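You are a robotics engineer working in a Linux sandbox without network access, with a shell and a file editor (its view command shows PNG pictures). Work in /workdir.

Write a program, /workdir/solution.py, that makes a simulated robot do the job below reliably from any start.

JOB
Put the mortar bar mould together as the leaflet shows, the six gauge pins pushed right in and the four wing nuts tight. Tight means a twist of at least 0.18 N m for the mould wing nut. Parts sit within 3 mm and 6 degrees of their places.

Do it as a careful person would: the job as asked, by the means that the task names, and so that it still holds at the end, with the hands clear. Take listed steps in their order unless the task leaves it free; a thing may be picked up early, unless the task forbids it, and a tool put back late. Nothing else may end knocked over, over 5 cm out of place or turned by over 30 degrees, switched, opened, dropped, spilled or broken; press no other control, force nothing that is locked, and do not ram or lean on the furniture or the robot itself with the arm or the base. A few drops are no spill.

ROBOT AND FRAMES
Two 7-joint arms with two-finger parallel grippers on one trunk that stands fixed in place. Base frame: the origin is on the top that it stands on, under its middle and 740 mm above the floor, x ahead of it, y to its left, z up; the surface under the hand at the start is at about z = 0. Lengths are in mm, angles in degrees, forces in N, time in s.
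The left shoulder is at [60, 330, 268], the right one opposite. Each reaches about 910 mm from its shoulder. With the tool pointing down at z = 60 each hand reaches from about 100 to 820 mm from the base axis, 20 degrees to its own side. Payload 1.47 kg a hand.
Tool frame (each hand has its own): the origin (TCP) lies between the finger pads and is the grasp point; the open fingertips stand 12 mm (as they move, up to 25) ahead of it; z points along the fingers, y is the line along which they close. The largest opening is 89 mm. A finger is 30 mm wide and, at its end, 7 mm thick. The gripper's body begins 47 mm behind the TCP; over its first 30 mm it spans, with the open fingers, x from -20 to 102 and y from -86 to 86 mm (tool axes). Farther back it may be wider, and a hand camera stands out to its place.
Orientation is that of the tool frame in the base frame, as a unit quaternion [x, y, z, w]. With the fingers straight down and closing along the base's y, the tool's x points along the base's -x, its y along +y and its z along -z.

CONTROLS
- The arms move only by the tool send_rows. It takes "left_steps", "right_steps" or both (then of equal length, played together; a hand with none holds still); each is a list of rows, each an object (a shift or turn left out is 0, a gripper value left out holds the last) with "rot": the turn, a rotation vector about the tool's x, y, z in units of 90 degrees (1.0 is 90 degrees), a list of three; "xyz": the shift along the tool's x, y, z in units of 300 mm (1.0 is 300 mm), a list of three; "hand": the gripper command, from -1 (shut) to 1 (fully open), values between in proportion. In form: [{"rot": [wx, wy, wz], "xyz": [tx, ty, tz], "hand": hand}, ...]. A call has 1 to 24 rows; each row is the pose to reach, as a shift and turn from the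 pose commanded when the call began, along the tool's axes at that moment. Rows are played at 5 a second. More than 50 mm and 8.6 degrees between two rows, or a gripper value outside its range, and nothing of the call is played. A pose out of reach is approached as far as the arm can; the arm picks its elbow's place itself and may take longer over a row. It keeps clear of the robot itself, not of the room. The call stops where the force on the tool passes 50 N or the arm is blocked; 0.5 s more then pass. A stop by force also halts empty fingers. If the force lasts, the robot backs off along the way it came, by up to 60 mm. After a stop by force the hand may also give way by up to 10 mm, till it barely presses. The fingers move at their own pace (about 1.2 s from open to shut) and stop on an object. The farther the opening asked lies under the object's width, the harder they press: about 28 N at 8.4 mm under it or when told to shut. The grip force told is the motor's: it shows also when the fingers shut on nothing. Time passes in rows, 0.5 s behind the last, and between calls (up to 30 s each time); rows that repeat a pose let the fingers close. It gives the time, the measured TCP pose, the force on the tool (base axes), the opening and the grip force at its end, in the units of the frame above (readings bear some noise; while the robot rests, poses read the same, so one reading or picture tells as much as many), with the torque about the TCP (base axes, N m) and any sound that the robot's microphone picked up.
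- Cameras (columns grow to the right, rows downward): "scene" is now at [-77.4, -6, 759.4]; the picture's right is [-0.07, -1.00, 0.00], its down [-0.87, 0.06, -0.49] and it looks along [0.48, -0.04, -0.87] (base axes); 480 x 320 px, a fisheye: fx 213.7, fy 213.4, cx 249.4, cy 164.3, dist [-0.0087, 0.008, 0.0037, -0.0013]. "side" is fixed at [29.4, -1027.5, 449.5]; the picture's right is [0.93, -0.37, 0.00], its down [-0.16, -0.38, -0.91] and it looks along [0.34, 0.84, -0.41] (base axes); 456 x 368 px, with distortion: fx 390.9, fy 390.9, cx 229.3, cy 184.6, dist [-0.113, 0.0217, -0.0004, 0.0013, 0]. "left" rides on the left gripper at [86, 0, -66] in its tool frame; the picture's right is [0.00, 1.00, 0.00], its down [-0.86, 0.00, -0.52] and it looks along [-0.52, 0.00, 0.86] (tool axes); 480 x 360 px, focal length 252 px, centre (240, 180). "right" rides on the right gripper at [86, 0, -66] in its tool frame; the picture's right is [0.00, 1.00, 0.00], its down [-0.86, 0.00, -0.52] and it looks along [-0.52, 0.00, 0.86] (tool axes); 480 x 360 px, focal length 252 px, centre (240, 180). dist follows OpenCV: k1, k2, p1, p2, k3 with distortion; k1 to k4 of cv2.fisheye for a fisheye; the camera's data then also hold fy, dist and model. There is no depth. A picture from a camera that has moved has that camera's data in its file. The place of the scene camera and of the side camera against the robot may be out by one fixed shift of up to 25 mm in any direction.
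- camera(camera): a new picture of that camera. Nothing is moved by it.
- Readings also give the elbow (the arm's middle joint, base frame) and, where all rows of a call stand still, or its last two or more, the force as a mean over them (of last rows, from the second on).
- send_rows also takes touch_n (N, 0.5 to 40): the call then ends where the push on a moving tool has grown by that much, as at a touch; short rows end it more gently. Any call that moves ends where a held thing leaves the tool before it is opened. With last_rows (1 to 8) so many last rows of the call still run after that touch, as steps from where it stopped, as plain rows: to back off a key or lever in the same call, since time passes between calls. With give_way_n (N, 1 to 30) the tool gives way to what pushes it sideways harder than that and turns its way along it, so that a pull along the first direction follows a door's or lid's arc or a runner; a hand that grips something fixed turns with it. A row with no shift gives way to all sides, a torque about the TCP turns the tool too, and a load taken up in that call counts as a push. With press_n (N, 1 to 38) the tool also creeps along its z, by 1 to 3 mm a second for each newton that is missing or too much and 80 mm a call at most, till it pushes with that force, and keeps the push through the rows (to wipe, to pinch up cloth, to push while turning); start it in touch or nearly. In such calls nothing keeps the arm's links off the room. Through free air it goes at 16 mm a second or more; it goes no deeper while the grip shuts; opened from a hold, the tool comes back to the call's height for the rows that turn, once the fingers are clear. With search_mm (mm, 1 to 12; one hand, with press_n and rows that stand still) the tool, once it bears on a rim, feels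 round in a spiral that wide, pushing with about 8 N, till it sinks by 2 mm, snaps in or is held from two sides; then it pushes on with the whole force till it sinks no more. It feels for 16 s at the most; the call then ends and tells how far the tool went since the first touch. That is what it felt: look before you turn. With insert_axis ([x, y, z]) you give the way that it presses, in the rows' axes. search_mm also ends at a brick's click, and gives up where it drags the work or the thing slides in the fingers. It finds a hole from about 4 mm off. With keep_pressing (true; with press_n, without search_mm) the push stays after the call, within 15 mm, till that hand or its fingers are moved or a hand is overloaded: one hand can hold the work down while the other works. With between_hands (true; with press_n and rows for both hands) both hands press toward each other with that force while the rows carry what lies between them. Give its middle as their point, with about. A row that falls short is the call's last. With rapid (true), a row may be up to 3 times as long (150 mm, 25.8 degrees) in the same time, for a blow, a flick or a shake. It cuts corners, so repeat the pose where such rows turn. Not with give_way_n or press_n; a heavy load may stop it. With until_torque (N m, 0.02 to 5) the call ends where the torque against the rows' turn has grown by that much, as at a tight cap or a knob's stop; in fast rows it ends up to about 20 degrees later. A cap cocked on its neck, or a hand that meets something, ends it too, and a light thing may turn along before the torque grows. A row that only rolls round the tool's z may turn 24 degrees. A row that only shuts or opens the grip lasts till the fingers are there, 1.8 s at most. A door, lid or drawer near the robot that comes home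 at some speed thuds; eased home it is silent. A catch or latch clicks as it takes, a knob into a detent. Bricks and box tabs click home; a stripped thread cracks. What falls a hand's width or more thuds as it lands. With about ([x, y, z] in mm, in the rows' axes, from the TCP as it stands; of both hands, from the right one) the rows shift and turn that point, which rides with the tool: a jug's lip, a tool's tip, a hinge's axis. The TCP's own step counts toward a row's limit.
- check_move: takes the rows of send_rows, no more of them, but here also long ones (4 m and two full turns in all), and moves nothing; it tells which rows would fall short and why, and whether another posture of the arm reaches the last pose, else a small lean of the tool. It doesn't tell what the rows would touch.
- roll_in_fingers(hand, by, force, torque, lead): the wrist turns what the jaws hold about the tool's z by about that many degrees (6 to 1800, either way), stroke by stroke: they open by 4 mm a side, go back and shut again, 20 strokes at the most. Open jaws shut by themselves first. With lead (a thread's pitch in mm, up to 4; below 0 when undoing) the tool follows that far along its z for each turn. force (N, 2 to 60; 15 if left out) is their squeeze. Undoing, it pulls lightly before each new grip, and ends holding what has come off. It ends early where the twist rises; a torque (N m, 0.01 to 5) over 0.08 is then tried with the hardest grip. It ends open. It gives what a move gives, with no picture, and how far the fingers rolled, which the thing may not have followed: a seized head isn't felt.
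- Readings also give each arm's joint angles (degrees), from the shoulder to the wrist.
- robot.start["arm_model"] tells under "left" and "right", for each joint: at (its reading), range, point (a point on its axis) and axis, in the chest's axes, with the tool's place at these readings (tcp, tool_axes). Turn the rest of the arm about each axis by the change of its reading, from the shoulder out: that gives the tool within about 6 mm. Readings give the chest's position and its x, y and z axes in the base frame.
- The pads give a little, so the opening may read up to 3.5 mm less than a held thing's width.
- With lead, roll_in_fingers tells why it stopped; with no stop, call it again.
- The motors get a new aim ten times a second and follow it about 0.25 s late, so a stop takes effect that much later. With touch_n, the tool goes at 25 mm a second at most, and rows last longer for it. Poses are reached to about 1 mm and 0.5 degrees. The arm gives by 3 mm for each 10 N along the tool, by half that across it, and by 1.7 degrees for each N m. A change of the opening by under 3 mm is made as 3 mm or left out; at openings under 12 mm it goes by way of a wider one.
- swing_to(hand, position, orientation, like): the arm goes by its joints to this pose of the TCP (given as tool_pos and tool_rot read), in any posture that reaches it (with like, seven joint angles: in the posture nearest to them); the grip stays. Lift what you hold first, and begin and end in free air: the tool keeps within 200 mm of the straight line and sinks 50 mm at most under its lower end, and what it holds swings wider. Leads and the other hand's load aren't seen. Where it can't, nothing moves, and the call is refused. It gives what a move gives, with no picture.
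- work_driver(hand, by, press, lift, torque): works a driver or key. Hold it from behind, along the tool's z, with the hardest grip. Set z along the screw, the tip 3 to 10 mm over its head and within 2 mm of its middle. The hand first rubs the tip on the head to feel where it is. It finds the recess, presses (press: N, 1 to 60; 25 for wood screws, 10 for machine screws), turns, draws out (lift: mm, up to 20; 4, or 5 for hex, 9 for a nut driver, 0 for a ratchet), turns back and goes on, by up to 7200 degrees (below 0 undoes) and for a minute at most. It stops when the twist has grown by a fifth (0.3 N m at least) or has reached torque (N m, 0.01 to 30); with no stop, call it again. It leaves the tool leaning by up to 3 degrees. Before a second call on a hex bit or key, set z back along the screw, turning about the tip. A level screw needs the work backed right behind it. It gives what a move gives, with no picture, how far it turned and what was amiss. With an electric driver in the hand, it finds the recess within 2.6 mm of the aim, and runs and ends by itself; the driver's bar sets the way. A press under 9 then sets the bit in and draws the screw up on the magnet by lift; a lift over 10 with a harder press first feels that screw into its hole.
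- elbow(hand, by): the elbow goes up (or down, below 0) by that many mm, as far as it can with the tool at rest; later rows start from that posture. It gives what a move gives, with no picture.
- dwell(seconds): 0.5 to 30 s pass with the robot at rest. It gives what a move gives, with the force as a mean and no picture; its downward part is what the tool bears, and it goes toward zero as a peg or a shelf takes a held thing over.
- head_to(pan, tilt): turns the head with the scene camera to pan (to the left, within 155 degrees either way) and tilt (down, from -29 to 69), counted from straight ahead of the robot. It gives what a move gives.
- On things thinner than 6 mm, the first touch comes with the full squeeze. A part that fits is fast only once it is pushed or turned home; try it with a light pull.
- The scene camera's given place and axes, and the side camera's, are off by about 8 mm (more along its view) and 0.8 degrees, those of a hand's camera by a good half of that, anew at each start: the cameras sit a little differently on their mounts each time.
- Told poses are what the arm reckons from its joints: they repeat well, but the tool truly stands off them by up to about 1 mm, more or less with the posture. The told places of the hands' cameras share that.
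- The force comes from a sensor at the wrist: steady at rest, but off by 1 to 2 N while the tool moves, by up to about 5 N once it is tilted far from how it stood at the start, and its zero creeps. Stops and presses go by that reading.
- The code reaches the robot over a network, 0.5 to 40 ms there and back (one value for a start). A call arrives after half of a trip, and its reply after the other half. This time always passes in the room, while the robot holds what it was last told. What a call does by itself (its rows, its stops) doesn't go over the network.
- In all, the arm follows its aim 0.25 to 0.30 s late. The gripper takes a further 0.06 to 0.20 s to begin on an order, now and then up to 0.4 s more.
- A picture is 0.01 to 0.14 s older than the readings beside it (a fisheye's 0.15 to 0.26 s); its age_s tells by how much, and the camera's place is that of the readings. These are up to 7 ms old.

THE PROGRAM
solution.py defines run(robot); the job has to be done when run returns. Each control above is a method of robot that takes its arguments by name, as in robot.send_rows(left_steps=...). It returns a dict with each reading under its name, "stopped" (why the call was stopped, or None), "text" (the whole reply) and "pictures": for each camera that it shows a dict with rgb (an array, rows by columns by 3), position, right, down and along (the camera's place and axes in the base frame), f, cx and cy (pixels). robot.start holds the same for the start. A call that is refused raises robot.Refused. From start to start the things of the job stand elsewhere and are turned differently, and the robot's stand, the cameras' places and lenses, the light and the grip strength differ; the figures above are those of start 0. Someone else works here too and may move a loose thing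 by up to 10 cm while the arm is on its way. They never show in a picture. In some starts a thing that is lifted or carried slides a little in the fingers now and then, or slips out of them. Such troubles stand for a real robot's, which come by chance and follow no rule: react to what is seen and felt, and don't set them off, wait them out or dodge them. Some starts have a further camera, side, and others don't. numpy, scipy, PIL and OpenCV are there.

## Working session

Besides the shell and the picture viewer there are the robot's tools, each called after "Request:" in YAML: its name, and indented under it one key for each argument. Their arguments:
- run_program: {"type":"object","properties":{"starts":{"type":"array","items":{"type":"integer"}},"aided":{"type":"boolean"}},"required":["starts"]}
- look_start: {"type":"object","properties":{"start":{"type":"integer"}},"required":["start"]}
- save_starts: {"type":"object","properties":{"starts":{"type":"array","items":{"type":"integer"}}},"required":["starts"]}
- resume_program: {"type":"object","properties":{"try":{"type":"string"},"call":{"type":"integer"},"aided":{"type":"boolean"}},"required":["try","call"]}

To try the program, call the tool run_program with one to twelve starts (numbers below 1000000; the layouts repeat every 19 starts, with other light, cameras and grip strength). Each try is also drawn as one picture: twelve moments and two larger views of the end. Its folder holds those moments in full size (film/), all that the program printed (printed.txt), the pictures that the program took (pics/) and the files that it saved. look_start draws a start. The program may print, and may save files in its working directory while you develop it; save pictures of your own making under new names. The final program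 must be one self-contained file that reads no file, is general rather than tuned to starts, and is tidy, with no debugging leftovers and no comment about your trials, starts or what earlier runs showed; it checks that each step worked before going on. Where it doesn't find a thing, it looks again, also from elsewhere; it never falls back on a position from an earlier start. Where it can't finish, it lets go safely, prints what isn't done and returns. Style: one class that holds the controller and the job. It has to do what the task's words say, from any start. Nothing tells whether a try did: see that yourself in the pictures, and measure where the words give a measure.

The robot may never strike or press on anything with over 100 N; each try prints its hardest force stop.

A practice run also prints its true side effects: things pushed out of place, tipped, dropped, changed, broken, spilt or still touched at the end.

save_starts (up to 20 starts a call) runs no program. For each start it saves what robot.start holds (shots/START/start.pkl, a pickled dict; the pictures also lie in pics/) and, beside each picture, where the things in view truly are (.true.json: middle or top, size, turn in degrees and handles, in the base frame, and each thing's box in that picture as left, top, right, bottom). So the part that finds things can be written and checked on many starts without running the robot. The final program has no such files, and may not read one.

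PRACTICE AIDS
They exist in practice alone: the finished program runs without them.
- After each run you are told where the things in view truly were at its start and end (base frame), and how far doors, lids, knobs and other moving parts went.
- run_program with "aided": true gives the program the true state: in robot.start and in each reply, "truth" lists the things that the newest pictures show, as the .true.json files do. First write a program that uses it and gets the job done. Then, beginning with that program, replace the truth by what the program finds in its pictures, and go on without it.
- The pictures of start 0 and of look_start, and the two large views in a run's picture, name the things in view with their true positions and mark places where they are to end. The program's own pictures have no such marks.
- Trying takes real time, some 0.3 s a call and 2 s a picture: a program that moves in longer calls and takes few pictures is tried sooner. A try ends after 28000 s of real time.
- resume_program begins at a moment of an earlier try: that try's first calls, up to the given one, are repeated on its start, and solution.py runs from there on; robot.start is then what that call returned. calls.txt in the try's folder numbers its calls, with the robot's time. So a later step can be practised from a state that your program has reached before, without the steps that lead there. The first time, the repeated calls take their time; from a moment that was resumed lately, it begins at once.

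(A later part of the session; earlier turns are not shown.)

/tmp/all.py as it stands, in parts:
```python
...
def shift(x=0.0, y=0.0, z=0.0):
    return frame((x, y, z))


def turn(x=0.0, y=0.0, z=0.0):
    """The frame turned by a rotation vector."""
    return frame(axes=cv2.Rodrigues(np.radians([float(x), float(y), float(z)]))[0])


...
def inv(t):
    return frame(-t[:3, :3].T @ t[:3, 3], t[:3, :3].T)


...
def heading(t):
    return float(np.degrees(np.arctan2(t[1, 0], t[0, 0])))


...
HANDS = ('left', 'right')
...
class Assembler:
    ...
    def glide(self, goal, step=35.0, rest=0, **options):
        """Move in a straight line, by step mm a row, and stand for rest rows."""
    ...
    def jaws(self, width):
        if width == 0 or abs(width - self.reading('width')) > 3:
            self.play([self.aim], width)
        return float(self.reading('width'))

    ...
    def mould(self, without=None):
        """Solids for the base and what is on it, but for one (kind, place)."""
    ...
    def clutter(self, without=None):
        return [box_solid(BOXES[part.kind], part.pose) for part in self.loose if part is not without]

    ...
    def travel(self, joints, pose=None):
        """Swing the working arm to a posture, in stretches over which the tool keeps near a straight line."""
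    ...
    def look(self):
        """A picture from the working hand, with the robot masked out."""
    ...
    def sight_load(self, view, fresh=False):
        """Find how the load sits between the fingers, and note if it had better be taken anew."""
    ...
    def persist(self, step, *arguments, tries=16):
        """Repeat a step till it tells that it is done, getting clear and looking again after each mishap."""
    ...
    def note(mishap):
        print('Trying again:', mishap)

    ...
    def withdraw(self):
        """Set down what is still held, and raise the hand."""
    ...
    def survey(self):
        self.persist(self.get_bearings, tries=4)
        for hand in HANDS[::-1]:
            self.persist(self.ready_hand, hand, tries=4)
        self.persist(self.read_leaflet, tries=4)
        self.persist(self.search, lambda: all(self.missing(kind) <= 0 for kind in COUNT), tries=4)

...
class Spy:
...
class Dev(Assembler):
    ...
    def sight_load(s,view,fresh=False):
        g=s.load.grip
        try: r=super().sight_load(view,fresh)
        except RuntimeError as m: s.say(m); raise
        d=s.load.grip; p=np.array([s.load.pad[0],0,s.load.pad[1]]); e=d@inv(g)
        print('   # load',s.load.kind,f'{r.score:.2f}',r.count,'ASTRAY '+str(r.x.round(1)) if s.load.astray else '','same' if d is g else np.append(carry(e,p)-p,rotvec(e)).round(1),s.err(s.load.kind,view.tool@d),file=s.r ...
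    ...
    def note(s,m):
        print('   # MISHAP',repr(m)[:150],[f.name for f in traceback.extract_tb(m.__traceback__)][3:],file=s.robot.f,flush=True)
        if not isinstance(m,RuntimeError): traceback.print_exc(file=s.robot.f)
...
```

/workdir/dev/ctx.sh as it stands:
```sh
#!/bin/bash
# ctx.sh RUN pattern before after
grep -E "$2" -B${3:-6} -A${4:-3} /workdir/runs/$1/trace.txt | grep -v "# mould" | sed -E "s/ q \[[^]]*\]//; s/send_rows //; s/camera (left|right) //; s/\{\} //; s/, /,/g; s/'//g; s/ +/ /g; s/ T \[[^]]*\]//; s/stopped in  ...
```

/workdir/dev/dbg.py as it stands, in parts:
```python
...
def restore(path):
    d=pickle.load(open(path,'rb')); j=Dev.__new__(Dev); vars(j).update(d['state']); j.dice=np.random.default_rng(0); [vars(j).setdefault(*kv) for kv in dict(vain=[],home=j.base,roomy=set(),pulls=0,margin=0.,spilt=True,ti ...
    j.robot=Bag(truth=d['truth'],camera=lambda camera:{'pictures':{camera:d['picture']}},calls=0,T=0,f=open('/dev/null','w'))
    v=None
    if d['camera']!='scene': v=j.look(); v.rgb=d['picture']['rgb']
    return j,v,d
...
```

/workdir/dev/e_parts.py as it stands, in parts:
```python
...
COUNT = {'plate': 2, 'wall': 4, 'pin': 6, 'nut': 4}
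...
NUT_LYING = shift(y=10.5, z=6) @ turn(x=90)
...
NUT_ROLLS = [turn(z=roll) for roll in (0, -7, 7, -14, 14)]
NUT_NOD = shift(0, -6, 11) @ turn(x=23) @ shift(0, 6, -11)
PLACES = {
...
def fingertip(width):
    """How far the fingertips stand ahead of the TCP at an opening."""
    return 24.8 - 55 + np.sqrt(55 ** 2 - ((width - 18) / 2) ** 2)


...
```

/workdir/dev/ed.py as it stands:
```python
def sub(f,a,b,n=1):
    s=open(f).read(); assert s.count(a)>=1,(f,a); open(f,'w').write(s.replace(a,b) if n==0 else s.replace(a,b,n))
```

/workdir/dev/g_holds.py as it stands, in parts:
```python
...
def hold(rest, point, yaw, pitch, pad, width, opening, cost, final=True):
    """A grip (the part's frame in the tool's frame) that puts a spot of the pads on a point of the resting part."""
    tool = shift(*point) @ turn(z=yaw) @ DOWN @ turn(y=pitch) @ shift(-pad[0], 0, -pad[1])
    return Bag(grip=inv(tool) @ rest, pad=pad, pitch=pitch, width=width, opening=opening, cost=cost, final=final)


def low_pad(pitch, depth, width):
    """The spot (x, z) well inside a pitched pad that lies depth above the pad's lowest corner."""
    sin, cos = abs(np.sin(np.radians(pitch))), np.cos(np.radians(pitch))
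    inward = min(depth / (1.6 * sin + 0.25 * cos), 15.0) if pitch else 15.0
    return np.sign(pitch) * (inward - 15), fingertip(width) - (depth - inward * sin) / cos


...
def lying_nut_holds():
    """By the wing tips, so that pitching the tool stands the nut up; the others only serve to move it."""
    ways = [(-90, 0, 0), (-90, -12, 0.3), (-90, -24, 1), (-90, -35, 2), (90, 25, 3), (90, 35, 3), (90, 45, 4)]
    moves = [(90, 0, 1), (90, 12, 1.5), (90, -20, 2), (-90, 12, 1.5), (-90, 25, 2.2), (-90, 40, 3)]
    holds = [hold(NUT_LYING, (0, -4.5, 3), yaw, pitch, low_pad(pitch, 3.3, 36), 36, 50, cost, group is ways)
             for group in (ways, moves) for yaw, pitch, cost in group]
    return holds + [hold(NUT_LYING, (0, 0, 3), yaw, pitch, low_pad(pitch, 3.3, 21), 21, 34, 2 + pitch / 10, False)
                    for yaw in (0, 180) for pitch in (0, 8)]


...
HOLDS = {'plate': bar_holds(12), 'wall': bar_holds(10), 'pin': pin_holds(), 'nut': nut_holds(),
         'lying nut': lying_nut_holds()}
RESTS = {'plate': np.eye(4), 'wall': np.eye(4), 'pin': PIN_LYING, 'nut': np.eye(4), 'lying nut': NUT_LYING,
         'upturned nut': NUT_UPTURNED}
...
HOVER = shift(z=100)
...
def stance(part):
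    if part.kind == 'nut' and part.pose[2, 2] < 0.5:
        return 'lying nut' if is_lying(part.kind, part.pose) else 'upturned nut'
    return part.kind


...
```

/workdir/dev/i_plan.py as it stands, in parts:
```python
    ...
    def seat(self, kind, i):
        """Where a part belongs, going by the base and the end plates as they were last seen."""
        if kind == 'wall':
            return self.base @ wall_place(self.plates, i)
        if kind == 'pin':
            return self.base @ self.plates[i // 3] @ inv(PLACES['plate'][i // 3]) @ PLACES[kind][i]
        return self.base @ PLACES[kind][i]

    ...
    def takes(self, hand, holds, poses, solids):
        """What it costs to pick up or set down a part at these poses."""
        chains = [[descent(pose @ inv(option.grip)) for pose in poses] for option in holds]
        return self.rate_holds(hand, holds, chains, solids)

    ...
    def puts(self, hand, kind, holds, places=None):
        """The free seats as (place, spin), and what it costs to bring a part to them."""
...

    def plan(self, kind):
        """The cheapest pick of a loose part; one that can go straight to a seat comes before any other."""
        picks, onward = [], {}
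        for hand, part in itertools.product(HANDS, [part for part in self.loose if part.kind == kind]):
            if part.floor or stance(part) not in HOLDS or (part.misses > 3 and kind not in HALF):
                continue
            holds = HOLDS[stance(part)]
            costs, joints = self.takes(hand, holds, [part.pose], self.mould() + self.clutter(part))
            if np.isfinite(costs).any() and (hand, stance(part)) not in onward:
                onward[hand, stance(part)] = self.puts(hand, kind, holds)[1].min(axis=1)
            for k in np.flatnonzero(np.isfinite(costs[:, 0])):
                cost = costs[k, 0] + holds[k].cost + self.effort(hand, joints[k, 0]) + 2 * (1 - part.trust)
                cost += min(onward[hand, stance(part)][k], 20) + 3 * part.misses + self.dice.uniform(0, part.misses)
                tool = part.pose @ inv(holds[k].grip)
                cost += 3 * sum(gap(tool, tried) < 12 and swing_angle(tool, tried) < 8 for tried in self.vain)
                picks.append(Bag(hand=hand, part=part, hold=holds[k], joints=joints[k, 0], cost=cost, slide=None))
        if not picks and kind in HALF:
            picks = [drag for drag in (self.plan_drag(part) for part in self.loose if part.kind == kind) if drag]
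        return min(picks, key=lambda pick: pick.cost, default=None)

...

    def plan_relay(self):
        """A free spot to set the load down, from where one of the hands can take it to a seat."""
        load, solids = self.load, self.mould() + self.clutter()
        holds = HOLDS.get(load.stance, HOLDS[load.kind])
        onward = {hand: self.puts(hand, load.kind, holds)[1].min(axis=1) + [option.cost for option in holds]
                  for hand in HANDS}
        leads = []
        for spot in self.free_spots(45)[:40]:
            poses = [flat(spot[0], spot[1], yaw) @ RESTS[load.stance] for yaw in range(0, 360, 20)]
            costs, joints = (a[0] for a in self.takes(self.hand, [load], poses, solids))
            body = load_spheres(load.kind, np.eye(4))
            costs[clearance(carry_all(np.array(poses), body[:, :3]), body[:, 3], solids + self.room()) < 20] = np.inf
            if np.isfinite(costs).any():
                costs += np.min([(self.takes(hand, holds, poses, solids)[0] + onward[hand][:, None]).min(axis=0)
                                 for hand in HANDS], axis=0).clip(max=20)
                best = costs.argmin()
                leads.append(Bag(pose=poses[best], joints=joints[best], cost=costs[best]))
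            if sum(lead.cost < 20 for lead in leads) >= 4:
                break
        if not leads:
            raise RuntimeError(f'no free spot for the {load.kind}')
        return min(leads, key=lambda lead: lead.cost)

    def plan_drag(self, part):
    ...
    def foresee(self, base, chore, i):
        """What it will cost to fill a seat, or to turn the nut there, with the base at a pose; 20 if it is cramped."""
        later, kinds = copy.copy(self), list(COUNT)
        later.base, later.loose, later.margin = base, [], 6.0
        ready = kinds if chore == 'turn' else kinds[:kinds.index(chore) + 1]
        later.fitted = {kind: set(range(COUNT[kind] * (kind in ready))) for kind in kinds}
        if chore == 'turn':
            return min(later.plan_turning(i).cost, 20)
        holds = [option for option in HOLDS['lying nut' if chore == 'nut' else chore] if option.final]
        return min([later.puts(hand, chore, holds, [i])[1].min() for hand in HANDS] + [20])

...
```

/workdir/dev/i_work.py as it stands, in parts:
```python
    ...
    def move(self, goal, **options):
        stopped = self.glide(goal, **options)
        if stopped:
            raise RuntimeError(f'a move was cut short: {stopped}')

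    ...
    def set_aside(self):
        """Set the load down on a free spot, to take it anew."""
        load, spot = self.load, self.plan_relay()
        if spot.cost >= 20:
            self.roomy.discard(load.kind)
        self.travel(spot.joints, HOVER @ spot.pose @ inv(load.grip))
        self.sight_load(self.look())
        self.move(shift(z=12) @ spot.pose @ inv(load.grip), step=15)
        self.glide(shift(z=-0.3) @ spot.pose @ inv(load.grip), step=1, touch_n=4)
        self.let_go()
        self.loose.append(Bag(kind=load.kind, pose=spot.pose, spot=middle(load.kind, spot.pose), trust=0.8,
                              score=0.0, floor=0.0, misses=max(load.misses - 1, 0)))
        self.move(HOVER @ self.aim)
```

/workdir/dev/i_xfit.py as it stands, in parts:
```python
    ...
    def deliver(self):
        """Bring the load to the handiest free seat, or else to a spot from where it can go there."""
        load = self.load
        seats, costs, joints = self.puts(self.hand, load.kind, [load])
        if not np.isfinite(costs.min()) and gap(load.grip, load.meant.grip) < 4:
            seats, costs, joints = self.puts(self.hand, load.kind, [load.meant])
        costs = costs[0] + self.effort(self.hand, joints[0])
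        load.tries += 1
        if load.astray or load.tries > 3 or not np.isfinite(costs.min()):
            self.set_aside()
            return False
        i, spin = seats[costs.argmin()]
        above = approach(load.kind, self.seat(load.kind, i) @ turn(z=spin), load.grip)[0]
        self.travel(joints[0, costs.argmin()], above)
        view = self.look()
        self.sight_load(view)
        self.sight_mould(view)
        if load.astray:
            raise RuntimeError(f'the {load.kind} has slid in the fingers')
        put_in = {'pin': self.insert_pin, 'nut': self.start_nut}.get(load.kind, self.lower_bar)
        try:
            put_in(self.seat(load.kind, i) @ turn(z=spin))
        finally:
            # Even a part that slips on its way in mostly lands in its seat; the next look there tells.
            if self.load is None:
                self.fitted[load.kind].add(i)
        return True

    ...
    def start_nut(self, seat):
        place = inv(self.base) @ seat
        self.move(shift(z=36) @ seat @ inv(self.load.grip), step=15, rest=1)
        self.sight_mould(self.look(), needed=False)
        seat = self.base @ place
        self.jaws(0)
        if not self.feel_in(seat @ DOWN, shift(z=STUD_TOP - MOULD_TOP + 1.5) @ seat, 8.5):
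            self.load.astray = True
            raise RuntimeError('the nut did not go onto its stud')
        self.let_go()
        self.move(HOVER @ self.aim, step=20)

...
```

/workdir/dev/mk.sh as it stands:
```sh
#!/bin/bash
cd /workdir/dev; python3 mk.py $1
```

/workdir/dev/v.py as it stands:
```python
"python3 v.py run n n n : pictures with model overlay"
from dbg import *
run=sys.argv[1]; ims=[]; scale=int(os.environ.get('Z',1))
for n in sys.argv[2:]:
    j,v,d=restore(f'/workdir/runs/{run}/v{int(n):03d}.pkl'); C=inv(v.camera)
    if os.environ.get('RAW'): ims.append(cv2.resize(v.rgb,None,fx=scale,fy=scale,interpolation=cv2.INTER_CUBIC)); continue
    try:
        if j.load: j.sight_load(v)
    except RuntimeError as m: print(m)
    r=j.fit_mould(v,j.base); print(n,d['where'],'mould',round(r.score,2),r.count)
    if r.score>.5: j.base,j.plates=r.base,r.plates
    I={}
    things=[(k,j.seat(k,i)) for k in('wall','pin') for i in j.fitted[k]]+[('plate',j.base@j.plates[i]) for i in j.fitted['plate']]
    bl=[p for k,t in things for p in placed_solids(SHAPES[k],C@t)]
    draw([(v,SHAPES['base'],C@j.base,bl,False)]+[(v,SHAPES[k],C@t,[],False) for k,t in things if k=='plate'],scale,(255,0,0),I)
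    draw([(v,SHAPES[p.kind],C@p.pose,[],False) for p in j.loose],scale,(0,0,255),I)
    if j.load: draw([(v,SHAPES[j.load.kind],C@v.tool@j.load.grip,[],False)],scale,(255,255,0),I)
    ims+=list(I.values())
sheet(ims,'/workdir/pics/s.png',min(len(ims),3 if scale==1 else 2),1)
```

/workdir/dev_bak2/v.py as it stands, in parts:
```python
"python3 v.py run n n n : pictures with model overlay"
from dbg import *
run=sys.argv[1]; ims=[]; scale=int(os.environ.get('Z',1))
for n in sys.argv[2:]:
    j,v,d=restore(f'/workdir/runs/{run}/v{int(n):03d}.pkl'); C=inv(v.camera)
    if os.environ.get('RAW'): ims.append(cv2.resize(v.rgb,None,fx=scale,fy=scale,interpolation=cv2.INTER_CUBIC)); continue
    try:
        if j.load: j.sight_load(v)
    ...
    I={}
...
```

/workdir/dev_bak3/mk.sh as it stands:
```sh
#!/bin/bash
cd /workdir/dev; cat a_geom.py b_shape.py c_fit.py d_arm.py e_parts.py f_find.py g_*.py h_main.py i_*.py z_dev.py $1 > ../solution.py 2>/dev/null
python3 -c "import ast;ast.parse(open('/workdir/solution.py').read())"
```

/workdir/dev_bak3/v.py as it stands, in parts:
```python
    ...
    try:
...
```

View /workdir/pics/s.png

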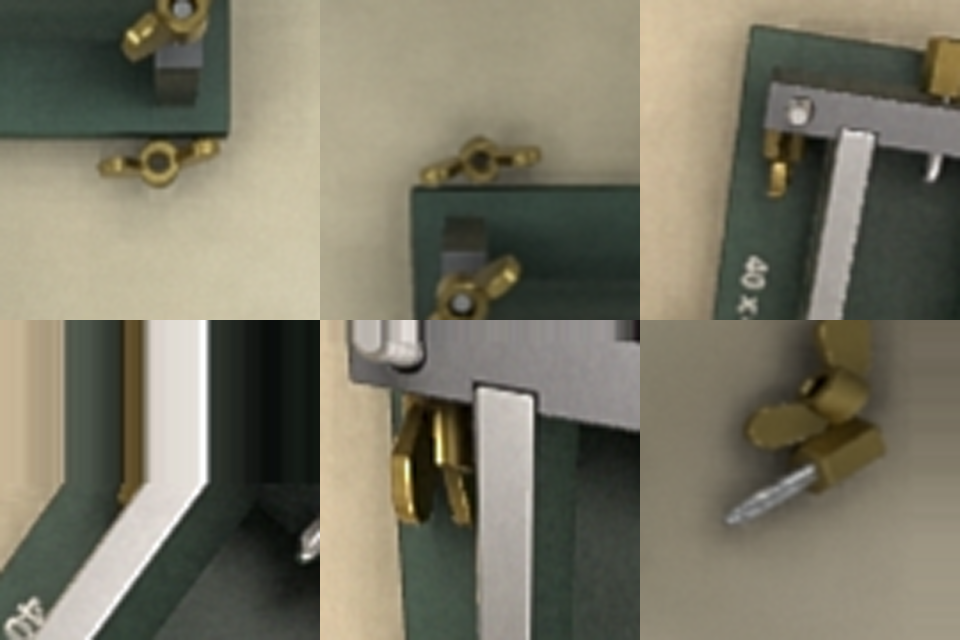

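```bash
cd /workdir/dev; rm -rf ../dev_bak4; cp -r . ../dev_bak4; cat ed.py; cat > e1.py <<'E'
from ed import sub
# ---- standing lying nuts up
sub('g_holds.py','''    """By the wing tips, so that pitching the tool stands the nut up; the others only serve to move it."""
    ways = [(-90, 0, 0), (-90, -12, 0.3), (-90, -24, 1), (-90, -35, 2), (90, 25, 3), (90, 35, 3), (90, 45, 4)]
    moves = [(90, 0, 1), (90, 12, 1.5), (90, -20, 2), (-90, 12, 1.5), (-90, 25, 2.2), (-90, 40, 3)]
    holds = [hold(NUT_LYING, (0, -4.5, 3), yaw, pitch, low_pad(pitch, 3.3, 36), 36, 50, cost, group is ways)
             for group in (ways, moves) for yaw, pitch, cost in group]
''','''    """By the wing tips, so that pitching the tool stands the nut up; the others only serve to move it."""
    holds = [hold(NUT_LYING, (0, -4.5, 3), -90, 0, (x, fingertip(36) - 3.3), 36, 50, cost)
             for x, cost in ((-7, 0), (-2, 1))]
    holds += [hold(NUT_LYING, (0, -4.5, 3), yaw, pitch, low_pad(pitch, 3.3, 36), 36, 50, 1 + abs(pitch) / 15, False)
              for yaw in (90, -90) for pitch in (0, 12, -12, 25, -24, 40)]
''')
sub('e_parts.py','''NUT_NOD =''','''NUT_TIPPED = [shift(y=-6) @ turn(x=tilt) @ shift(y=6) for tilt in (22, 27)]
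NUT_NOD =''')
sub('i_plan.py','''    def plan(self, kind):''','''    def onward(self, hand, kind, name):
        """For each way to hold a part that rests in the named stance, what its further way to a seat costs."""
        if name == 'lying nut':
            return np.array([8 if option.final else np.inf for option in HOLDS[name]])
        return self.puts(hand, kind, HOLDS[name])[1].min(axis=1)

    def plan(self, kind):''')
sub('i_plan.py','''self.puts(hand, kind, holds)[1].min(axis=1)
            for k in''','''self.onward(hand, kind, stance(part))
            for k in''')
sub('i_plan.py','''    def plan_relay(self):
        """A free spot to set the load down, from where one of the hands can take it to a seat."""
        load, solids = self.load, self.mould() + self.clutter()
        holds = HOLDS.get(load.stance, HOLDS[load.kind])
        onward = {hand: self.puts(hand, load.kind, holds)[1].min(axis=1) + [option.cost for option in holds]
                  for hand in HANDS}
''','''    def plan_relay(self, name, lean):
        """A free spot to let the load go, leaning so from the named stance; from there a hand can take it on."""
        load, holds, solids = self.load, HOLDS[name], self.mould() + self.clutter()
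        leaning = Bag(grip=load.grip @ inv(lean), opening=load.opening)
        onward = {hand: self.onward(hand, load.kind, name) + [option.cost for option in holds] for hand in HANDS}
''')
sub('i_plan.py','''@ RESTS[load.stance] for yaw''','''@ RESTS[name] for yaw''')
sub('i_plan.py','''self.takes(self.hand, [load], poses, solids))''','''self.takes(self.hand, [leaning], poses, solids))''')
sub('i_plan.py','''leads.append(Bag(pose=poses[best], joints=joints[best], cost=costs[best]))''','''leads.append(Bag(pose=poses[best], lean=lean, joints=joints[best], cost=costs[best]))''')
sub('i_plan.py','''        if not leads:
            raise RuntimeError(f'no free spot for the {load.kind}')
        return min(leads, key=lambda lead: lead.cost)
''','''        return min(leads, key=lambda lead: lead.cost, default=None)
''')
sub('i_plan.py','''HOLDS['lying nut' if chore == 'nut' else chore]''','''HOLDS[chore]''')
sub('i_work.py','''        """Set the load down on a free spot, to take it anew."""
        load, spot = self.load, self.plan_relay()
        if spot.cost >= 20:
            self.roomy.discard(load.kind)
        self.travel(spot.joints, HOVER @ spot.pose @ inv(load.grip))
        self.sight_load(self.look())
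        self.move(shift(z=12) @ spot.pose @ inv(load.grip), step=15)
        self.glide(shift(z=-0.3) @ spot.pose @ inv(load.grip), step=1, touch_n=4)
''','''        """Set the load down on a free spot, to take it anew; a lying nut is tipped till it drops onto its hub."""
        load = self.load
        ways = [('nut', lean) for lean in NUT_TIPPED if load.stance == 'lying nut' and load.final and not load.astray]
        ways.append((load.stance if load.stance in HOLDS else load.kind, np.eye(4)))
        spot = next(filter(None, itertools.starmap(self.plan_relay, ways)), None)
        if spot is None:
            raise RuntimeError(f'no free spot for the {load.kind}')
        if spot.cost >= 20:
            self.roomy.discard(load.kind)
        release = spot.pose @ spot.lean
        self.travel(spot.joints, HOVER @ release @ inv(load.grip))
        self.sight_load(self.look())
        self.move(shift(z=12) @ release @ inv(load.grip), step=15)
        self.glide(shift(z=-0.3) @ release @ inv(load.grip), step=1, touch_n=4)
''')
sub('i_xfit.py','''        if load.astray or load.tries > 3 or not np.isfinite(costs.min()):''','''        if load.astray or load.stance == 'lying nut' or load.tries > 3 or not np.isfinite(costs.min()):''')
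sub('i_xfit.py','''        seat = self.base @ place
        self.jaws(0)
''','''        seat = self.base @ place
''')
E
python3 e1.py; cat > rnut.py <<'E'
def run(robot):
    spy=Spy(robot); j=Dev(spy); spy.job=j
    j.survey(); j.roomy=set(COUNT)
    for _ in range(4):
        try: j.persist(j.fit_next,'nut',tries=7)
        except RuntimeError as e: j.note(e); j.withdraw()
    j.withdraw()
E
./mk.sh rnut.py; cat sm.sh
```

```text
def sub(f,a,b,n=1):
    s=open(f).read(); assert s.count(a)>=1,(f,a); open(f,'w').write(s.replace(a,b) if n==0 else s.replace(a,b,n))
#!/bin/bash
# sm.sh RUNPREFIX : mishaps of each start
for d in /workdir/runs/$1*; do echo "== $(basename $d) $(tail -1 $d/printed.txt | cut -c1-80)"; grep -E "MISHAP|PULL|FOUND|ASIDE|DRAG|RETRIEVE|HOW|UNSEEN|pin [0-9] inf|REFUSED|its limit|blocked|out of reach" $d/trace.txt | sed -E "s/   # //; s/ real=[0-9]+//; s/'//g; s/ +/ /g; s/RuntimeError\(//; s/\[(advance|fit_next|pick_up).*, (\w+, \w+)\]/[\2]/; s/F \[.*\] w / /" | cut -c1-${W:-150} | uniq -c | sed 's/^ *//' | head -${N:-24}; done
```

Request:
run_program:
  starts: [0,2,3,7]
  aided: true

```text
start 0: the program ran to its end; ended at 477 s after 282 calls; force stops 0; side effects: none; picture: runs/047_start0/film.png
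truly, at the start (base frame, mm): mould base middle [313.0, -81.0, 33.0], turned 82.0 degrees; end plate middle [260.0, 227.0, 20.0], turned -12.0 degrees; gauge pin middle [326.0, 273.0, 7.0], turned -171.0 degrees; gauge pin middle [471.0, 72.0, 7.0], turned -44.0 degrees; gauge pin middle [408.0, 101.0, 7.0], turned -147.0 degrees; mould wall middle [123.0, 64.0, 20.0], turned 114.0 degrees; mould wall middle [579.0, 220.0, 20.0], turned 80.0 degrees; end plate middle [135.0, -508.0, 20.0], turned 166.0 degrees; gauge pin middle [295.0, -392.0, 7.0], turned 110.0 degrees; gauge pin middle [484.0, -285.0, 7.0], turned -114.0 degrees; gauge pin middle [476.0, -349.0, 7.0], turned 177.0 degrees; mould wall middle [325.0, -512.0, 20.0], turned 71.0 degrees; mould wall middle [258.0, -277.0, 20.0], turned -16.0 degrees; mould wing nut middle [478.0, -64.0, 6.0], turned -139.0 degrees; mould wing nut middle [421.0, 162.0, 11.0], turned -93.0 degrees; mould wing nut middle [489.0, -218.0, 6.0], turned 91.0 degrees
truly, at the end (base frame, mm): mould base middle [313.0, -81.0, 33.0], turned 82.0 degrees; end plate middle [260.0, 227.0, 20.0], turned -12.0 degrees; gauge pin middle [326.0, 273.0, 7.0], turned -171.0 degrees; gauge pin middle [471.0, 72.0, 7.0], turned -44.0 degrees; gauge pin middle [408.0, 101.0, 7.0], turned -147.0 degrees; mould wall middle [123.0, 64.0, 20.0], turned 114.0 degrees; mould wall middle [579.0, 220.0, 20.0], turned 80.0 degrees; end plate middle [135.0, -508.0, 20.0], turned 166.0 degrees; gauge pin middle [295.0, -392.0, 7.0], turned 110.0 degrees; gauge pin middle [484.0, -285.0, 7.0], turned -114.0 degrees; gauge pin middle [476.0, -349.0, 7.0], turned 177.0 degrees; mould wall middle [325.0, -512.0, 20.0], turned 71.0 degrees; mould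 wall middle [258.0, -277.0, 20.0], turned -16.0 degrees; mould wing nut middle [391.0, -179.0, 69.0], turned 80.0 degrees; mould wing nut middle [415.0, -9.0, 69.0], turned -127.0 degrees; mould wing nut middle [235.0, 17.0, 69.0], turned -53.0 degrees

start 2: the program ran to its end; ended at 385 s after 227 calls; force stops 0; side effects: none; picture: runs/047_start2/film.png
truly, at the start (base frame, mm): mould base middle [301.0, -62.0, 33.0], turned 13.0 degrees; end plate middle [238.0, 269.0, 20.0], turned 28.0 degrees; gauge pin middle [325.0, 137.0, 7.0], turned 84.0 degrees; gauge pin middle [343.0, 232.0, 7.0], turned -110.0 degrees; gauge pin middle [466.0, 204.0, 7.0], turned -107.0 degrees; mould wall middle [88.0, 93.0, 20.0], turned 81.0 degrees; mould wall middle [585.0, 200.0, 20.0], turned -19.0 degrees; end plate middle [282.0, -258.0, 20.0], turned 94.0 degrees; gauge pin middle [164.0, -430.0, 7.0], turned -69.0 degrees; gauge pin middle [417.0, -258.0, 7.0], turned 64.0 degrees; gauge pin middle [433.0, -342.0, 7.0], turned 74.0 degrees; mould wall middle [119.0, -156.0, 20.0], turned 86.0 degrees; mould wall middle [532.0, -460.0, 20.0], turned 1.0 degrees; mould wing nut middle [461.0, -92.0, 11.0], turned -114.0 degrees; mould wing nut middle [480.0, 87.0, 6.0], turned 160.0 degrees; mould wing nut middle [467.0, -200.0, 6.0], turned 1.0 degrees
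truly, at the end (base frame, mm): mould base middle [301.0, -62.0, 33.0], turned 13.0 degrees; end plate middle [238.0, 269.0, 20.0], turned 28.0 degrees; gauge pin middle [325.0, 137.0, 7.0], turned 84.0 degrees; gauge pin middle [343.0, 232.0, 7.0], turned -110.0 degrees; gauge pin middle [466.0, 204.0, 7.0], turned -107.0 degrees; mould wall middle [88.0, 93.0, 20.0], turned 81.0 degrees; mould wall middle [585.0, 200.0, 20.0], turned -19.0 degrees; end plate middle [282.0, -258.0, 20.0], turned 94.0 degrees; gauge pin middle [164.0, -430.0, 7.0], turned -69.0 degrees; gauge pin middle [417.0, -258.0, 7.0], turned 64.0 degrees; gauge pin middle [433.0, -342.0, 7.0], turned 74.0 degrees; mould wall middle [119.0, -156.0, 20.0], turned 86.0 degrees; mould wall middle [532.0, -460.0, 20.0], turned 1.0 degrees; mould wing nut middle [365.0, 45.0, 69.0], turned -81.0 degrees; mould wing nut middle [405.0, -132.0, 69.0], turned 177.0 degrees; mould wing nut middle [197.0, 8.0, 69.0], turned -106.0 degrees

start 3: the program ran to its end; ended at 435 s after 250 calls; force stops 0; side effects: none; picture: runs/047_start3/film.png
truly, at the start (base frame, mm): mould base middle [346.0, -4.0, 33.0], turned -8.0 degrees; end plate middle [241.0, 177.0, 20.0], turned 70.0 degrees; gauge pin middle [404.0, 178.0, 7.0], turned 9.0 degrees; gauge pin middle [403.0, 228.0, 7.0], turned -125.0 degrees; gauge pin middle [511.0, 281.0, 7.0], turned -148.0 degrees; mould wall middle [279.0, 355.0, 20.0], turned 88.0 degrees; mould wall middle [465.0, 395.0, 20.0], turned -65.0 degrees; end plate middle [394.0, -178.0, 20.0], turned 82.0 degrees; gauge pin middle [369.0, -239.0, 7.0], turned -170.0 degrees; gauge pin middle [388.0, -324.0, 7.0], turned -147.0 degrees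; gauge pin middle [471.0, -235.0, 7.0], turned 95.0 degrees; mould wall middle [227.0, -365.0, 20.0], turned 48.0 degrees; mould wall middle [115.0, -54.0, 20.0], turned 111.0 degrees; mould wing nut middle [512.0, 209.0, 6.0], turned 67.0 degrees; mould wing nut middle [518.0, 150.0, 6.0], turned 104.0 degrees; mould wing nut middle [520.0, 53.0, 6.0], turned 57.0 degrees
truly, at the end (base frame, mm): mould base middle [346.0, -4.0, 33.0], turned -8.0 degrees; end plate middle [241.0, 177.0, 20.0], turned 70.0 degrees; gauge pin middle [404.0, 178.0, 7.0], turned 9.0 degrees; gauge pin middle [403.0, 228.0, 7.0], turned -125.0 degrees; gauge pin middle [511.0, 281.0, 7.0], turned -148.0 degrees; mould wall middle [279.0, 355.0, 20.0], turned 88.0 degrees; mould wall middle [465.0, 395.0, 20.0], turned -65.0 degrees; end plate middle [394.0, -178.0, 20.0], turned 82.0 degrees; gauge pin middle [369.0, -239.0, 7.0], turned -170.0 degrees; gauge pin middle [388.0, -324.0, 7.0], turned -147.0 degrees; gauge pin middle [471.0, -235.0, 7.0], turned 95.0 degrees; mould wall middle [227.0, -365.0, 20.0], turned 48.0 degrees; mould wall middle [115.0, -54.0, 20.0], turned 111.0 degrees; mould wing nut middle [273.0, 98.0, 69.0], turned 144.0 degrees; mould wing nut middle [249.0, -83.0, 69.0], turned 81.0 degrees; mould wing nut middle [444.0, 74.0, 69.0], turned -174.0 degrees

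start 7: the program ran to its end; ended at 378 s after 231 calls; force stops 0; side effects: none; picture: runs/047_start7/film.png
truly, at the start (base frame, mm): mould base middle [356.0, -48.0, 33.0], turned -164.0 degrees; end plate middle [318.0, 156.0, 20.0], turned -116.0 degrees; gauge pin middle [286.0, 403.0, 7.0], turned 26.0 degrees; gauge pin middle [461.0, 152.0, 7.0], turned -99.0 degrees; gauge pin middle [503.0, 295.0, 7.0], turned -84.0 degrees; mould wall middle [207.0, 426.0, 20.0], turned 88.0 degrees; mould wall middle [303.0, 278.0, 20.0], turned -161.0 degrees; end plate middle [237.0, -258.0, 20.0], turned 55.0 degrees; gauge pin middle [385.0, -262.0, 7.0], turned 138.0 degrees; gauge pin middle [466.0, -250.0, 7.0], turned 103.0 degrees; gauge pin middle [602.0, -309.0, 7.0], turned -97.0 degrees; mould wall middle [265.0, -417.0, 20.0], turned 160.0 degrees; mould wall middle [462.0, -415.0, 20.0], turned 136.0 degrees; mould wing nut middle [476.0, 231.0, 6.0], turned 3.0 degrees; mould wing nut middle [523.0, 162.0, 6.0], turned 30.0 degrees; mould wing nut middle [526.0, -117.0, 11.0], turned -93.0 degrees
truly, at the end (base frame, mm): mould base middle [356.0, -48.0, 33.0], turned -164.0 degrees; end plate middle [318.0, 156.0, 20.0], turned -116.0 degrees; gauge pin middle [286.0, 403.0, 7.0], turned 26.0 degrees; gauge pin middle [461.0, 152.0, 7.0], turned -99.0 degrees; gauge pin middle [503.0, 295.0, 7.0], turned -84.0 degrees; mould wall middle [207.0, 426.0, 20.0], turned 88.0 degrees; mould wall middle [303.0, 278.0, 20.0], turned -161.0 degrees; end plate middle [237.0, -258.0, 20.0], turned 55.0 degrees; gauge pin middle [385.0, -262.0, 7.0], turned 138.0 degrees; gauge pin middle [466.0, -250.0, 7.0], turned 103.0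 degrees; gauge pin middle [602.0, -309.0, 7.0], turned -97.0 degrees; mould wall middle [265.0, -417.0, 20.0], turned 160.0 degrees; mould wall middle [462.0, -415.0, 20.0], turned 136.0 degrees; mould wing nut middle [248.0, 16.0, 69.0], turned -133.0 degrees; mould wing nut middle [414.0, 63.0, 69.0], turned -105.0 degrees; mould wing nut middle [463.0, -112.0, 69.0], turned -100.0 degrees
```

```bash
cd /workdir/dev; ./sm.sh 047; W=150 ./ctx.sh 047_start3 "ASIDE" 0 22 | head -50
```

```text
== 047_start0 
1 ASIDE lying nut False 1 [93 t=149.8]
1 ASIDE lying nut False 1 [133 t=221.4]
1 ASIDE lying nut False 1 [159 t=265.1]
1 ASIDE lying nut False 1 [200 t=335.7]
1 ASIDE lying nut True 1 [226 t=382.1]
1 ASIDE lying nut False 1 [249 t=418.0]
== 047_start2 
1 ASIDE lying nut False 1 [87 t=137.3]
1 ASIDE lying nut False 1 [132 t=216.2]
1 ASIDE lying nut False 1 [171 t=286.6]
1 ASIDE lying nut False 1 [194 t=324.0]
== 047_start3 
1 MISHAP something is in the way of the nut) [pick_up, grasp]
1 ASIDE lying nut False 1 [95 t=152.3]
1 MISHAP the nut is not clear to see) [pick_up, grasp]
1 MISHAP the nut is not where it was) [grasp, locate]
1 ASIDE lying nut False 1 [156 t=265.7]
1 ASIDE lying nut False 1 [196 t=336.1]
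1 ASIDE lying nut False 1 [219 t=378.6]
== 047_start7 
1 ASIDE lying nut False 1 [86 t=132.2]
1 ASIDE lying nut False 1 [135 t=214.9]
1 ASIDE lying nut False 1 [177 t=285.9]
1 ASIDE lying nut False 1 [200 t=321.6]
 # ASIDE lying nut False 1 [95 t=152.3 real=175]
96 swing_to left 0 t 164.9 [534.6,191.6,192.4] F [0.6,-0.8,-0.2] w 35.6 16.7 
97 swing_to left 0 t 167.0 [225.6,44.9,135.4] F [0.3,-0.4,-0.5] w 35.6 16.7 
98 swing_to left 0 t 168.3 [427.1,330.7,140.8] F [0.4,-0.6,-0.7] w 35.6 16.8 
99 swing_to left 0 t 170.9 [158.6,63.5,148.6] F [0.0,-0.4,-0.2] w 35.6 16.5 
100 swing_to left 0 t 171.9 [200.5,111.2,126.1] F [0.0,-0.8,-0.4] w 35.6 16.3 
101 v024 [deliver,set_aside,set_aside]
 # load nut 0.71 159 [-0.1 0.1 0. -0.3 -0.1 0.7] err[ 0.1 -0.6 -0.5] yaw12.3 tilt26
102 left 6 t 173.9 [199.1,111.1,38.7] F [-0.3,-0.5,-0.2] w 35.2 16.5 
103 left 13 {4} t 177.2 [199.2,111.3,27.4] F [0.1,-1.1,-0.6] w 35.2 17.1 
104 left 1 t 178.3 [198.9,111.3,26.3] F [-0.1,-0.8,0.1] w 50.4 0.0 
105 left 3 t 179.5 [198.9,111.3,127.5] F [-0.2,-1.4,-0.2] w 50.4 0.1 
 # PICK right nut [200. 120. 10.] 0 30 True 1.2
106 swing_to left 0 t 186.6 [363.8,60.8,395.4] F [0.3,-0.7,-0.1] w 50.4 0.0 
107 swing_to left 0 t 188.1 [376.0,284.0,651.8] F [0.0,-0.8,0.0] w 50.4 0.0 
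108 right 1 t 189.3 [376.8,-282.8,651.1] F [0.3,-0.2,-0.3] w 49.7 0.1 
109 swing_to right 0 t 191.1 [435.7,5.8,428.5] F [0.5,-0.1,-0.1] w 49.7 0.0 
110 swing_to right 0 t 193.6 [200.5,120.6,128.4] F [0.4,-0.2,-0.3] w 49.7 0.0 
111 v025 [pick_up,grasp,locate]
112 right 1 t 196.1 [200.4,119.8,128.3] F [0.3,-0.2,-0.2] w 29.6 0.0 
113 right 5 t 197.7 [198.3,120.9,67.0] F [0.2,-0.1,-0.1] w 29.6 0.1 
114 v026 [pick_up,pick_up,grasp]
 # MISHAP (the nut is not clear to see) [pick_up,grasp]
--
 # ASIDE lying nut False 1 [156 t=265.7 real=326]
157 swing_to right 0 t 276.2 [574.2,34.3,213.3] F [-0.3,-0.2,-0.7] w 35.6 17.1 
158 swing_to right 0 t 278.6 [616.7,122.4,385.0] F [-0.6,0.0,-1.2] w 35.6 17.3 
159 swing_to right 0 t 280.3 [519.4,-48.8,124.9] F [-0.4,-0.2,-0.8] w 35.6 17.0 
160 v036 [deliver,set_aside,set_aside]
 # load nut 0.75 159 [ 0.3 -0.1 0. -0. -0.1 -0.1] err[-0.3 -0.3 -0.1] yaw12.0 tilt27
161 right 6 t 282.2 [519.6,-48.1,37.0] F [-0.3,-0.2,-0.5] w 35.6 16.8 
162 right 13 {4} t 285.4 [519.9,-48.0,25.7] F [-0.4,-0.5,-0.6] w 35.6 17.0 
163 right 1 t 286.6 [519.9,-48.0,25.6] F [-0.3,-0.4,-0.7] w 50.4 0.1 
164 right 3 t 287.8 [519.0,-48.0,125.3] F [-0.3,-0.1,-0.5] w 50.4 0.1 
 # PICK right nut [520. -40. 10.] 0 30 True 4.3
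165 swing_to right 0 t 293.9 [447.4,318.9,246.4] F [-0.3,-0.4,-0.5] w 50.4 0.0 
166 swing_to right 0 t 296.2 [519.3,-40.8,127.4] F [0.0,-0.2,-0.5] w 50.4 0.1 
167 v037 [pick_up,grasp,locate]
168 right 1 t 297.7 [519.5,-40.4,127.5] F [0.1,-0.3,-0.2] w 30.4 0.0 
169 right 5 t 299.3 [521.4,-37.1,67.0] F [0.0,-0.4,-0.3] w 30.4 0.1 
170 v038 [pick_up,pick_up,grasp]
171 right 1 t 300.4 [520.5,-38.0,59.7] F [-0.1,-0.2,-0.6] w 30.4 0.0 
172 right 7 {6} t 302.4 [520.9,-38.1,27.7] F [-0.1,-0.2,-0.3] w 30.4 0.1 
173 right 1 t 304.0 [520.9,-38.2,27.7] F [-0.1,-0.2,-0.2] w 12.3 15.6 
174 right 7 t 305.9 [520.3,-38.4,128.3] F [0.1,-0.2,-0.6] w 12.3 15.8 
175 v039 [fit_next,pick_up,pick_up]
 # load nut 0.73 127 [-0.2 0. 0. 0.1 -0. 0.1] err[ 0.4 -0.8 0.1] yaw0.1 tilt0
--
 # ASIDE lying nut False 1 [196 t=336.1 real=424]
197 swing_to right 0 t 347.3 [157.9,124.4,124.6] F [0.3,-0.3,-0.7] w 36.0 17.6 
```

```bash
cd /workdir/dev; for r in 0 2 3 7; do grep -E "ASIDE|PICK|MISHAP|load nut.*tilt(2[0-9]|3[0-9]|90)" ../runs/047_start$r/trace.txt | sed -E 's/   # //; s/ +/ /g; s/load nut.*yaw/yaw/; s/\[[0-9]+ t=.*//' | cut -c1-60 | tr '\n' '|'; echo; echo; done; python3 v.py 047_start3 24 25 26 27; python3 - <<'E'
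from dbg import *
for n in (25,26,27):
    j,v,d=restore(f'/workdir/runs/047_start3/v0{n}.pkl'); print([t for t in d['truth'] if 'nut' in t['name']],[(p.spot,heading(p.pose)) for p in j.loose if p.kind=='nut'])
E
```

```text
PICK left nut [421. 163. 11.] 0 30 True 0.9|PICK left lying nut [ 487. -216. 6.] 0 50 True 9.5|yaw-0.1 tilt90|ASIDE lying nut False 1 |yaw-12.8 tilt22|PICK left nut [360. 160. 10.] 0 30 True 1.1|PICK left lying nut [477. -64. 6.] 0 50 False 21.6|yaw1.4 tilt90|ASIDE lying nut False 1 |PICK right lying nut [320. 80. 6.] 0 50 True 9.2|yaw1.1 tilt90|ASIDE lying nut False 1 |yaw-12.2 tilt22|PICK right nut [480. 200. 10.] 0 30 True 0.9|PICK left lying nut [ 530. -155. 6.] 0 50 False 22.0|yaw0.4 tilt90|ASIDE lying nut False 1 |PICK right lying nut [320. 80. 6.] 0 50 True 9.2|ASIDE lying nut True 1 |PICK right lying nut [320. 120. 6.] 0 50 True 8.4|ASIDE lying nut False 1 |PICK left nut [480. 200. 10.] 0 30 True 1.3|

PICK right nut [460. -92. 10.] 0 30 True 0.7|PICK right lying nut [ 466. -200. 6.] 0 50 True 8.6|yaw0.8 tilt90|ASIDE lying nut False 1 |yaw13.1 tilt21|PICK right nut [160. 80. 10.] 0 30 True 0.9|PICK right lying nut [479. 87. 6.] 0 50 True 9.2|yaw-0.4 tilt90|ASIDE lying nut False 1 |yaw-12.0 tilt22|PICK right nut [440. 120. 10.] 0 30 True 1.0|PICK right lying nut [ 485. -297. 6.] 0 34 False 22.7|ASIDE lying nut False 1 |PICK right lying nut [440. 80. 6.] 0 50 True 8.7|ASIDE lying nut False 1 |PICK left nut [440. 40. 10.] 0 30 True 1.2|

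PICK right nut [ 530. -219. 10.] 0 30 True 1.2|yaw57.1 tilt90|yaw85.6 tilt90|PICK right lying nut [520. 53. 6.] 0 50 True 9.5|MISHAP RuntimeError('something is in the way of the nut') ['|PICK left lying nut [512. 208. 6.] 0 50 True 11.2|yaw0.2 tilt90|ASIDE lying nut False 1 |yaw12.3 tilt26|PICK right nut [200. 120. 10.] 0 30 True 1.2|MISHAP RuntimeError('the nut is not clear to see') ['pick_up|PICK right nut [199. 121. 11.] 0 30 True 3.9|MISHAP RuntimeError('the nut is not where it was') ['pick_up|PICK right nut [149. 163. 11.] 0 30 True 1.5|PICK right lying nut [520. 53. 6.] 0 50 True 16.6|yaw-0.0 tilt90|ASIDE lying nut False 1 |yaw12.0 tilt27|PICK right nut [520. -40. 10.] 0 30 True 4.3|PICK right lying nut [518. 150. 6.] 0 50 False 21.3|yaw-1.8 tilt90|ASIDE lying nut False 1 |yaw-0.3 tilt90|PICK right lying nut [160. 120. 6.] 0 50 True 9.0|ASIDE lying nut False 1 |yaw-13.1 tilt21|PICK right nut [520. -80. 10.] 0 50 True 2.3|

PICK left nut [ 527. -117. 11.] -20 30 True 2.5|PICK left lying nut [477. 231. 6.] 0 50 True 9.1|yaw0.3 tilt90|ASIDE lying nut False 1 |yaw13.2 tilt21|PICK right nut [160. 120. 10.] 0 30 True 1.3|PICK right lying nut [524. 163. 6.] 0 50 True 8.7|yaw-1.8 tilt90|ASIDE lying nut False 1 |yaw-12.8 tilt22|PICK right nut [160. 120. 10.] 0 30 True 0.9|PICK right lying nut [ 526. -229. 6.] 0 50 False 22.6|ASIDE lying nut False 1 |PICK right lying nut [200. 120. 6.] 0 50 True 8.5|ASIDE lying nut False 1 |PICK right nut [120. 120. 10.] 0 30 True 1.4|

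24 ['deliver', 'set_aside', 'set_aside'] mould 1.0 13
25 ['pick_up', 'grasp', 'locate'] mould 0.95 61
26 ['pick_up', 'pick_up', 'grasp'] mould 0.71 37
27 ['pick_up', 'grasp', 'locate'] mould 0.91 50
[{'name': 'mould wing nut', 'centre': [199.0, 121.0, 11.0], 'size': [36.0, 12.0, 21.0], 'yaw': 164.0, 'tilt': 0, 'foot_top_z': [0.0, 21.0]}, {'name': 'mould wing nut', 'centre': [518.0, 150.0, 6.0], 'size': [36.0, 12.0, 21.0], 'yaw': 104.0, 'tilt': 90, 'foot_top_z': [0.0, 12.0]}, {'name': 'mould wing nut', 'centre': [520.0, 53.0, 6.0], 'size': [36.0, 12.0, 21.0], 'yaw': 57.0, 'tilt': 90, 'foot_top_z': [0.0, 12.0]}] [(array([519.78,  53.14,   6.01]), 60.77489048020799), (array([517.72, 150.29,   5.98]), 103.97597068005243), (array([200. , 120. ,  10.5]), 180.0)]
[{'name': 'mould wing nut', 'centre': [148.0, 163.0, 11.0], 'size': [36.0, 12.0, 21.0], 'yaw': 161.0, 'tilt': 0, 'foot_top_z': [0.0, 21.0]}, {'name': 'mould wing nut', 'centre': [518.0, 150.0, 6.0], 'size': [36.0, 12.0, 21.0], 'yaw': 104.0, 'tilt': 90, 'foot_top_z': [0.0, 12.0]}, {'name': 'mould wing nut', 'centre': [520.0, 53.0, 6.0], 'size': [36.0, 12.0, 21.0], 'yaw': 57.0, 'tilt': 90, 'foot_top_z': [0.0, 12.0]}] [(array([519.78,  53.14,   6.01]), 60.77489048020799), (array([517.72, 150.29,   5.98]), 103.97597068005243), (array([199.37, 121.04,  10.51]), 164.3314049343994)]
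[{'name': 'mould wing nut', 'centre': [148.0, 163.0, 11.0], 'size': [36.0, 12.0, 21.0], 'yaw': 161.0, 'tilt': 0, 'foot_top_z': [0.0, 21.0]}, {'name': 'mould wing nut', 'centre': [518.0, 150.0, 6.0], 'size': [36.0, 12.0, 21.0], 'yaw': 104.0, 'tilt': 90, 'foot_top_z': [0.0, 12.0]}, {'name': 'mould wing nut', 'centre': [520.0, 53.0, 6.0], 'size': [36.0, 12.0, 21.0], 'yaw': 57.0, 'tilt': 90, 'foot_top_z': [0.0, 12.0]}] [(array([519.78,  53.14,   6.01]), 60.77489048020799), (array([517.72, 150.29,   5.98]), 103.97597068005243), (array([199.37, 121.04,  10.51]), 164.3314049343994)]
```

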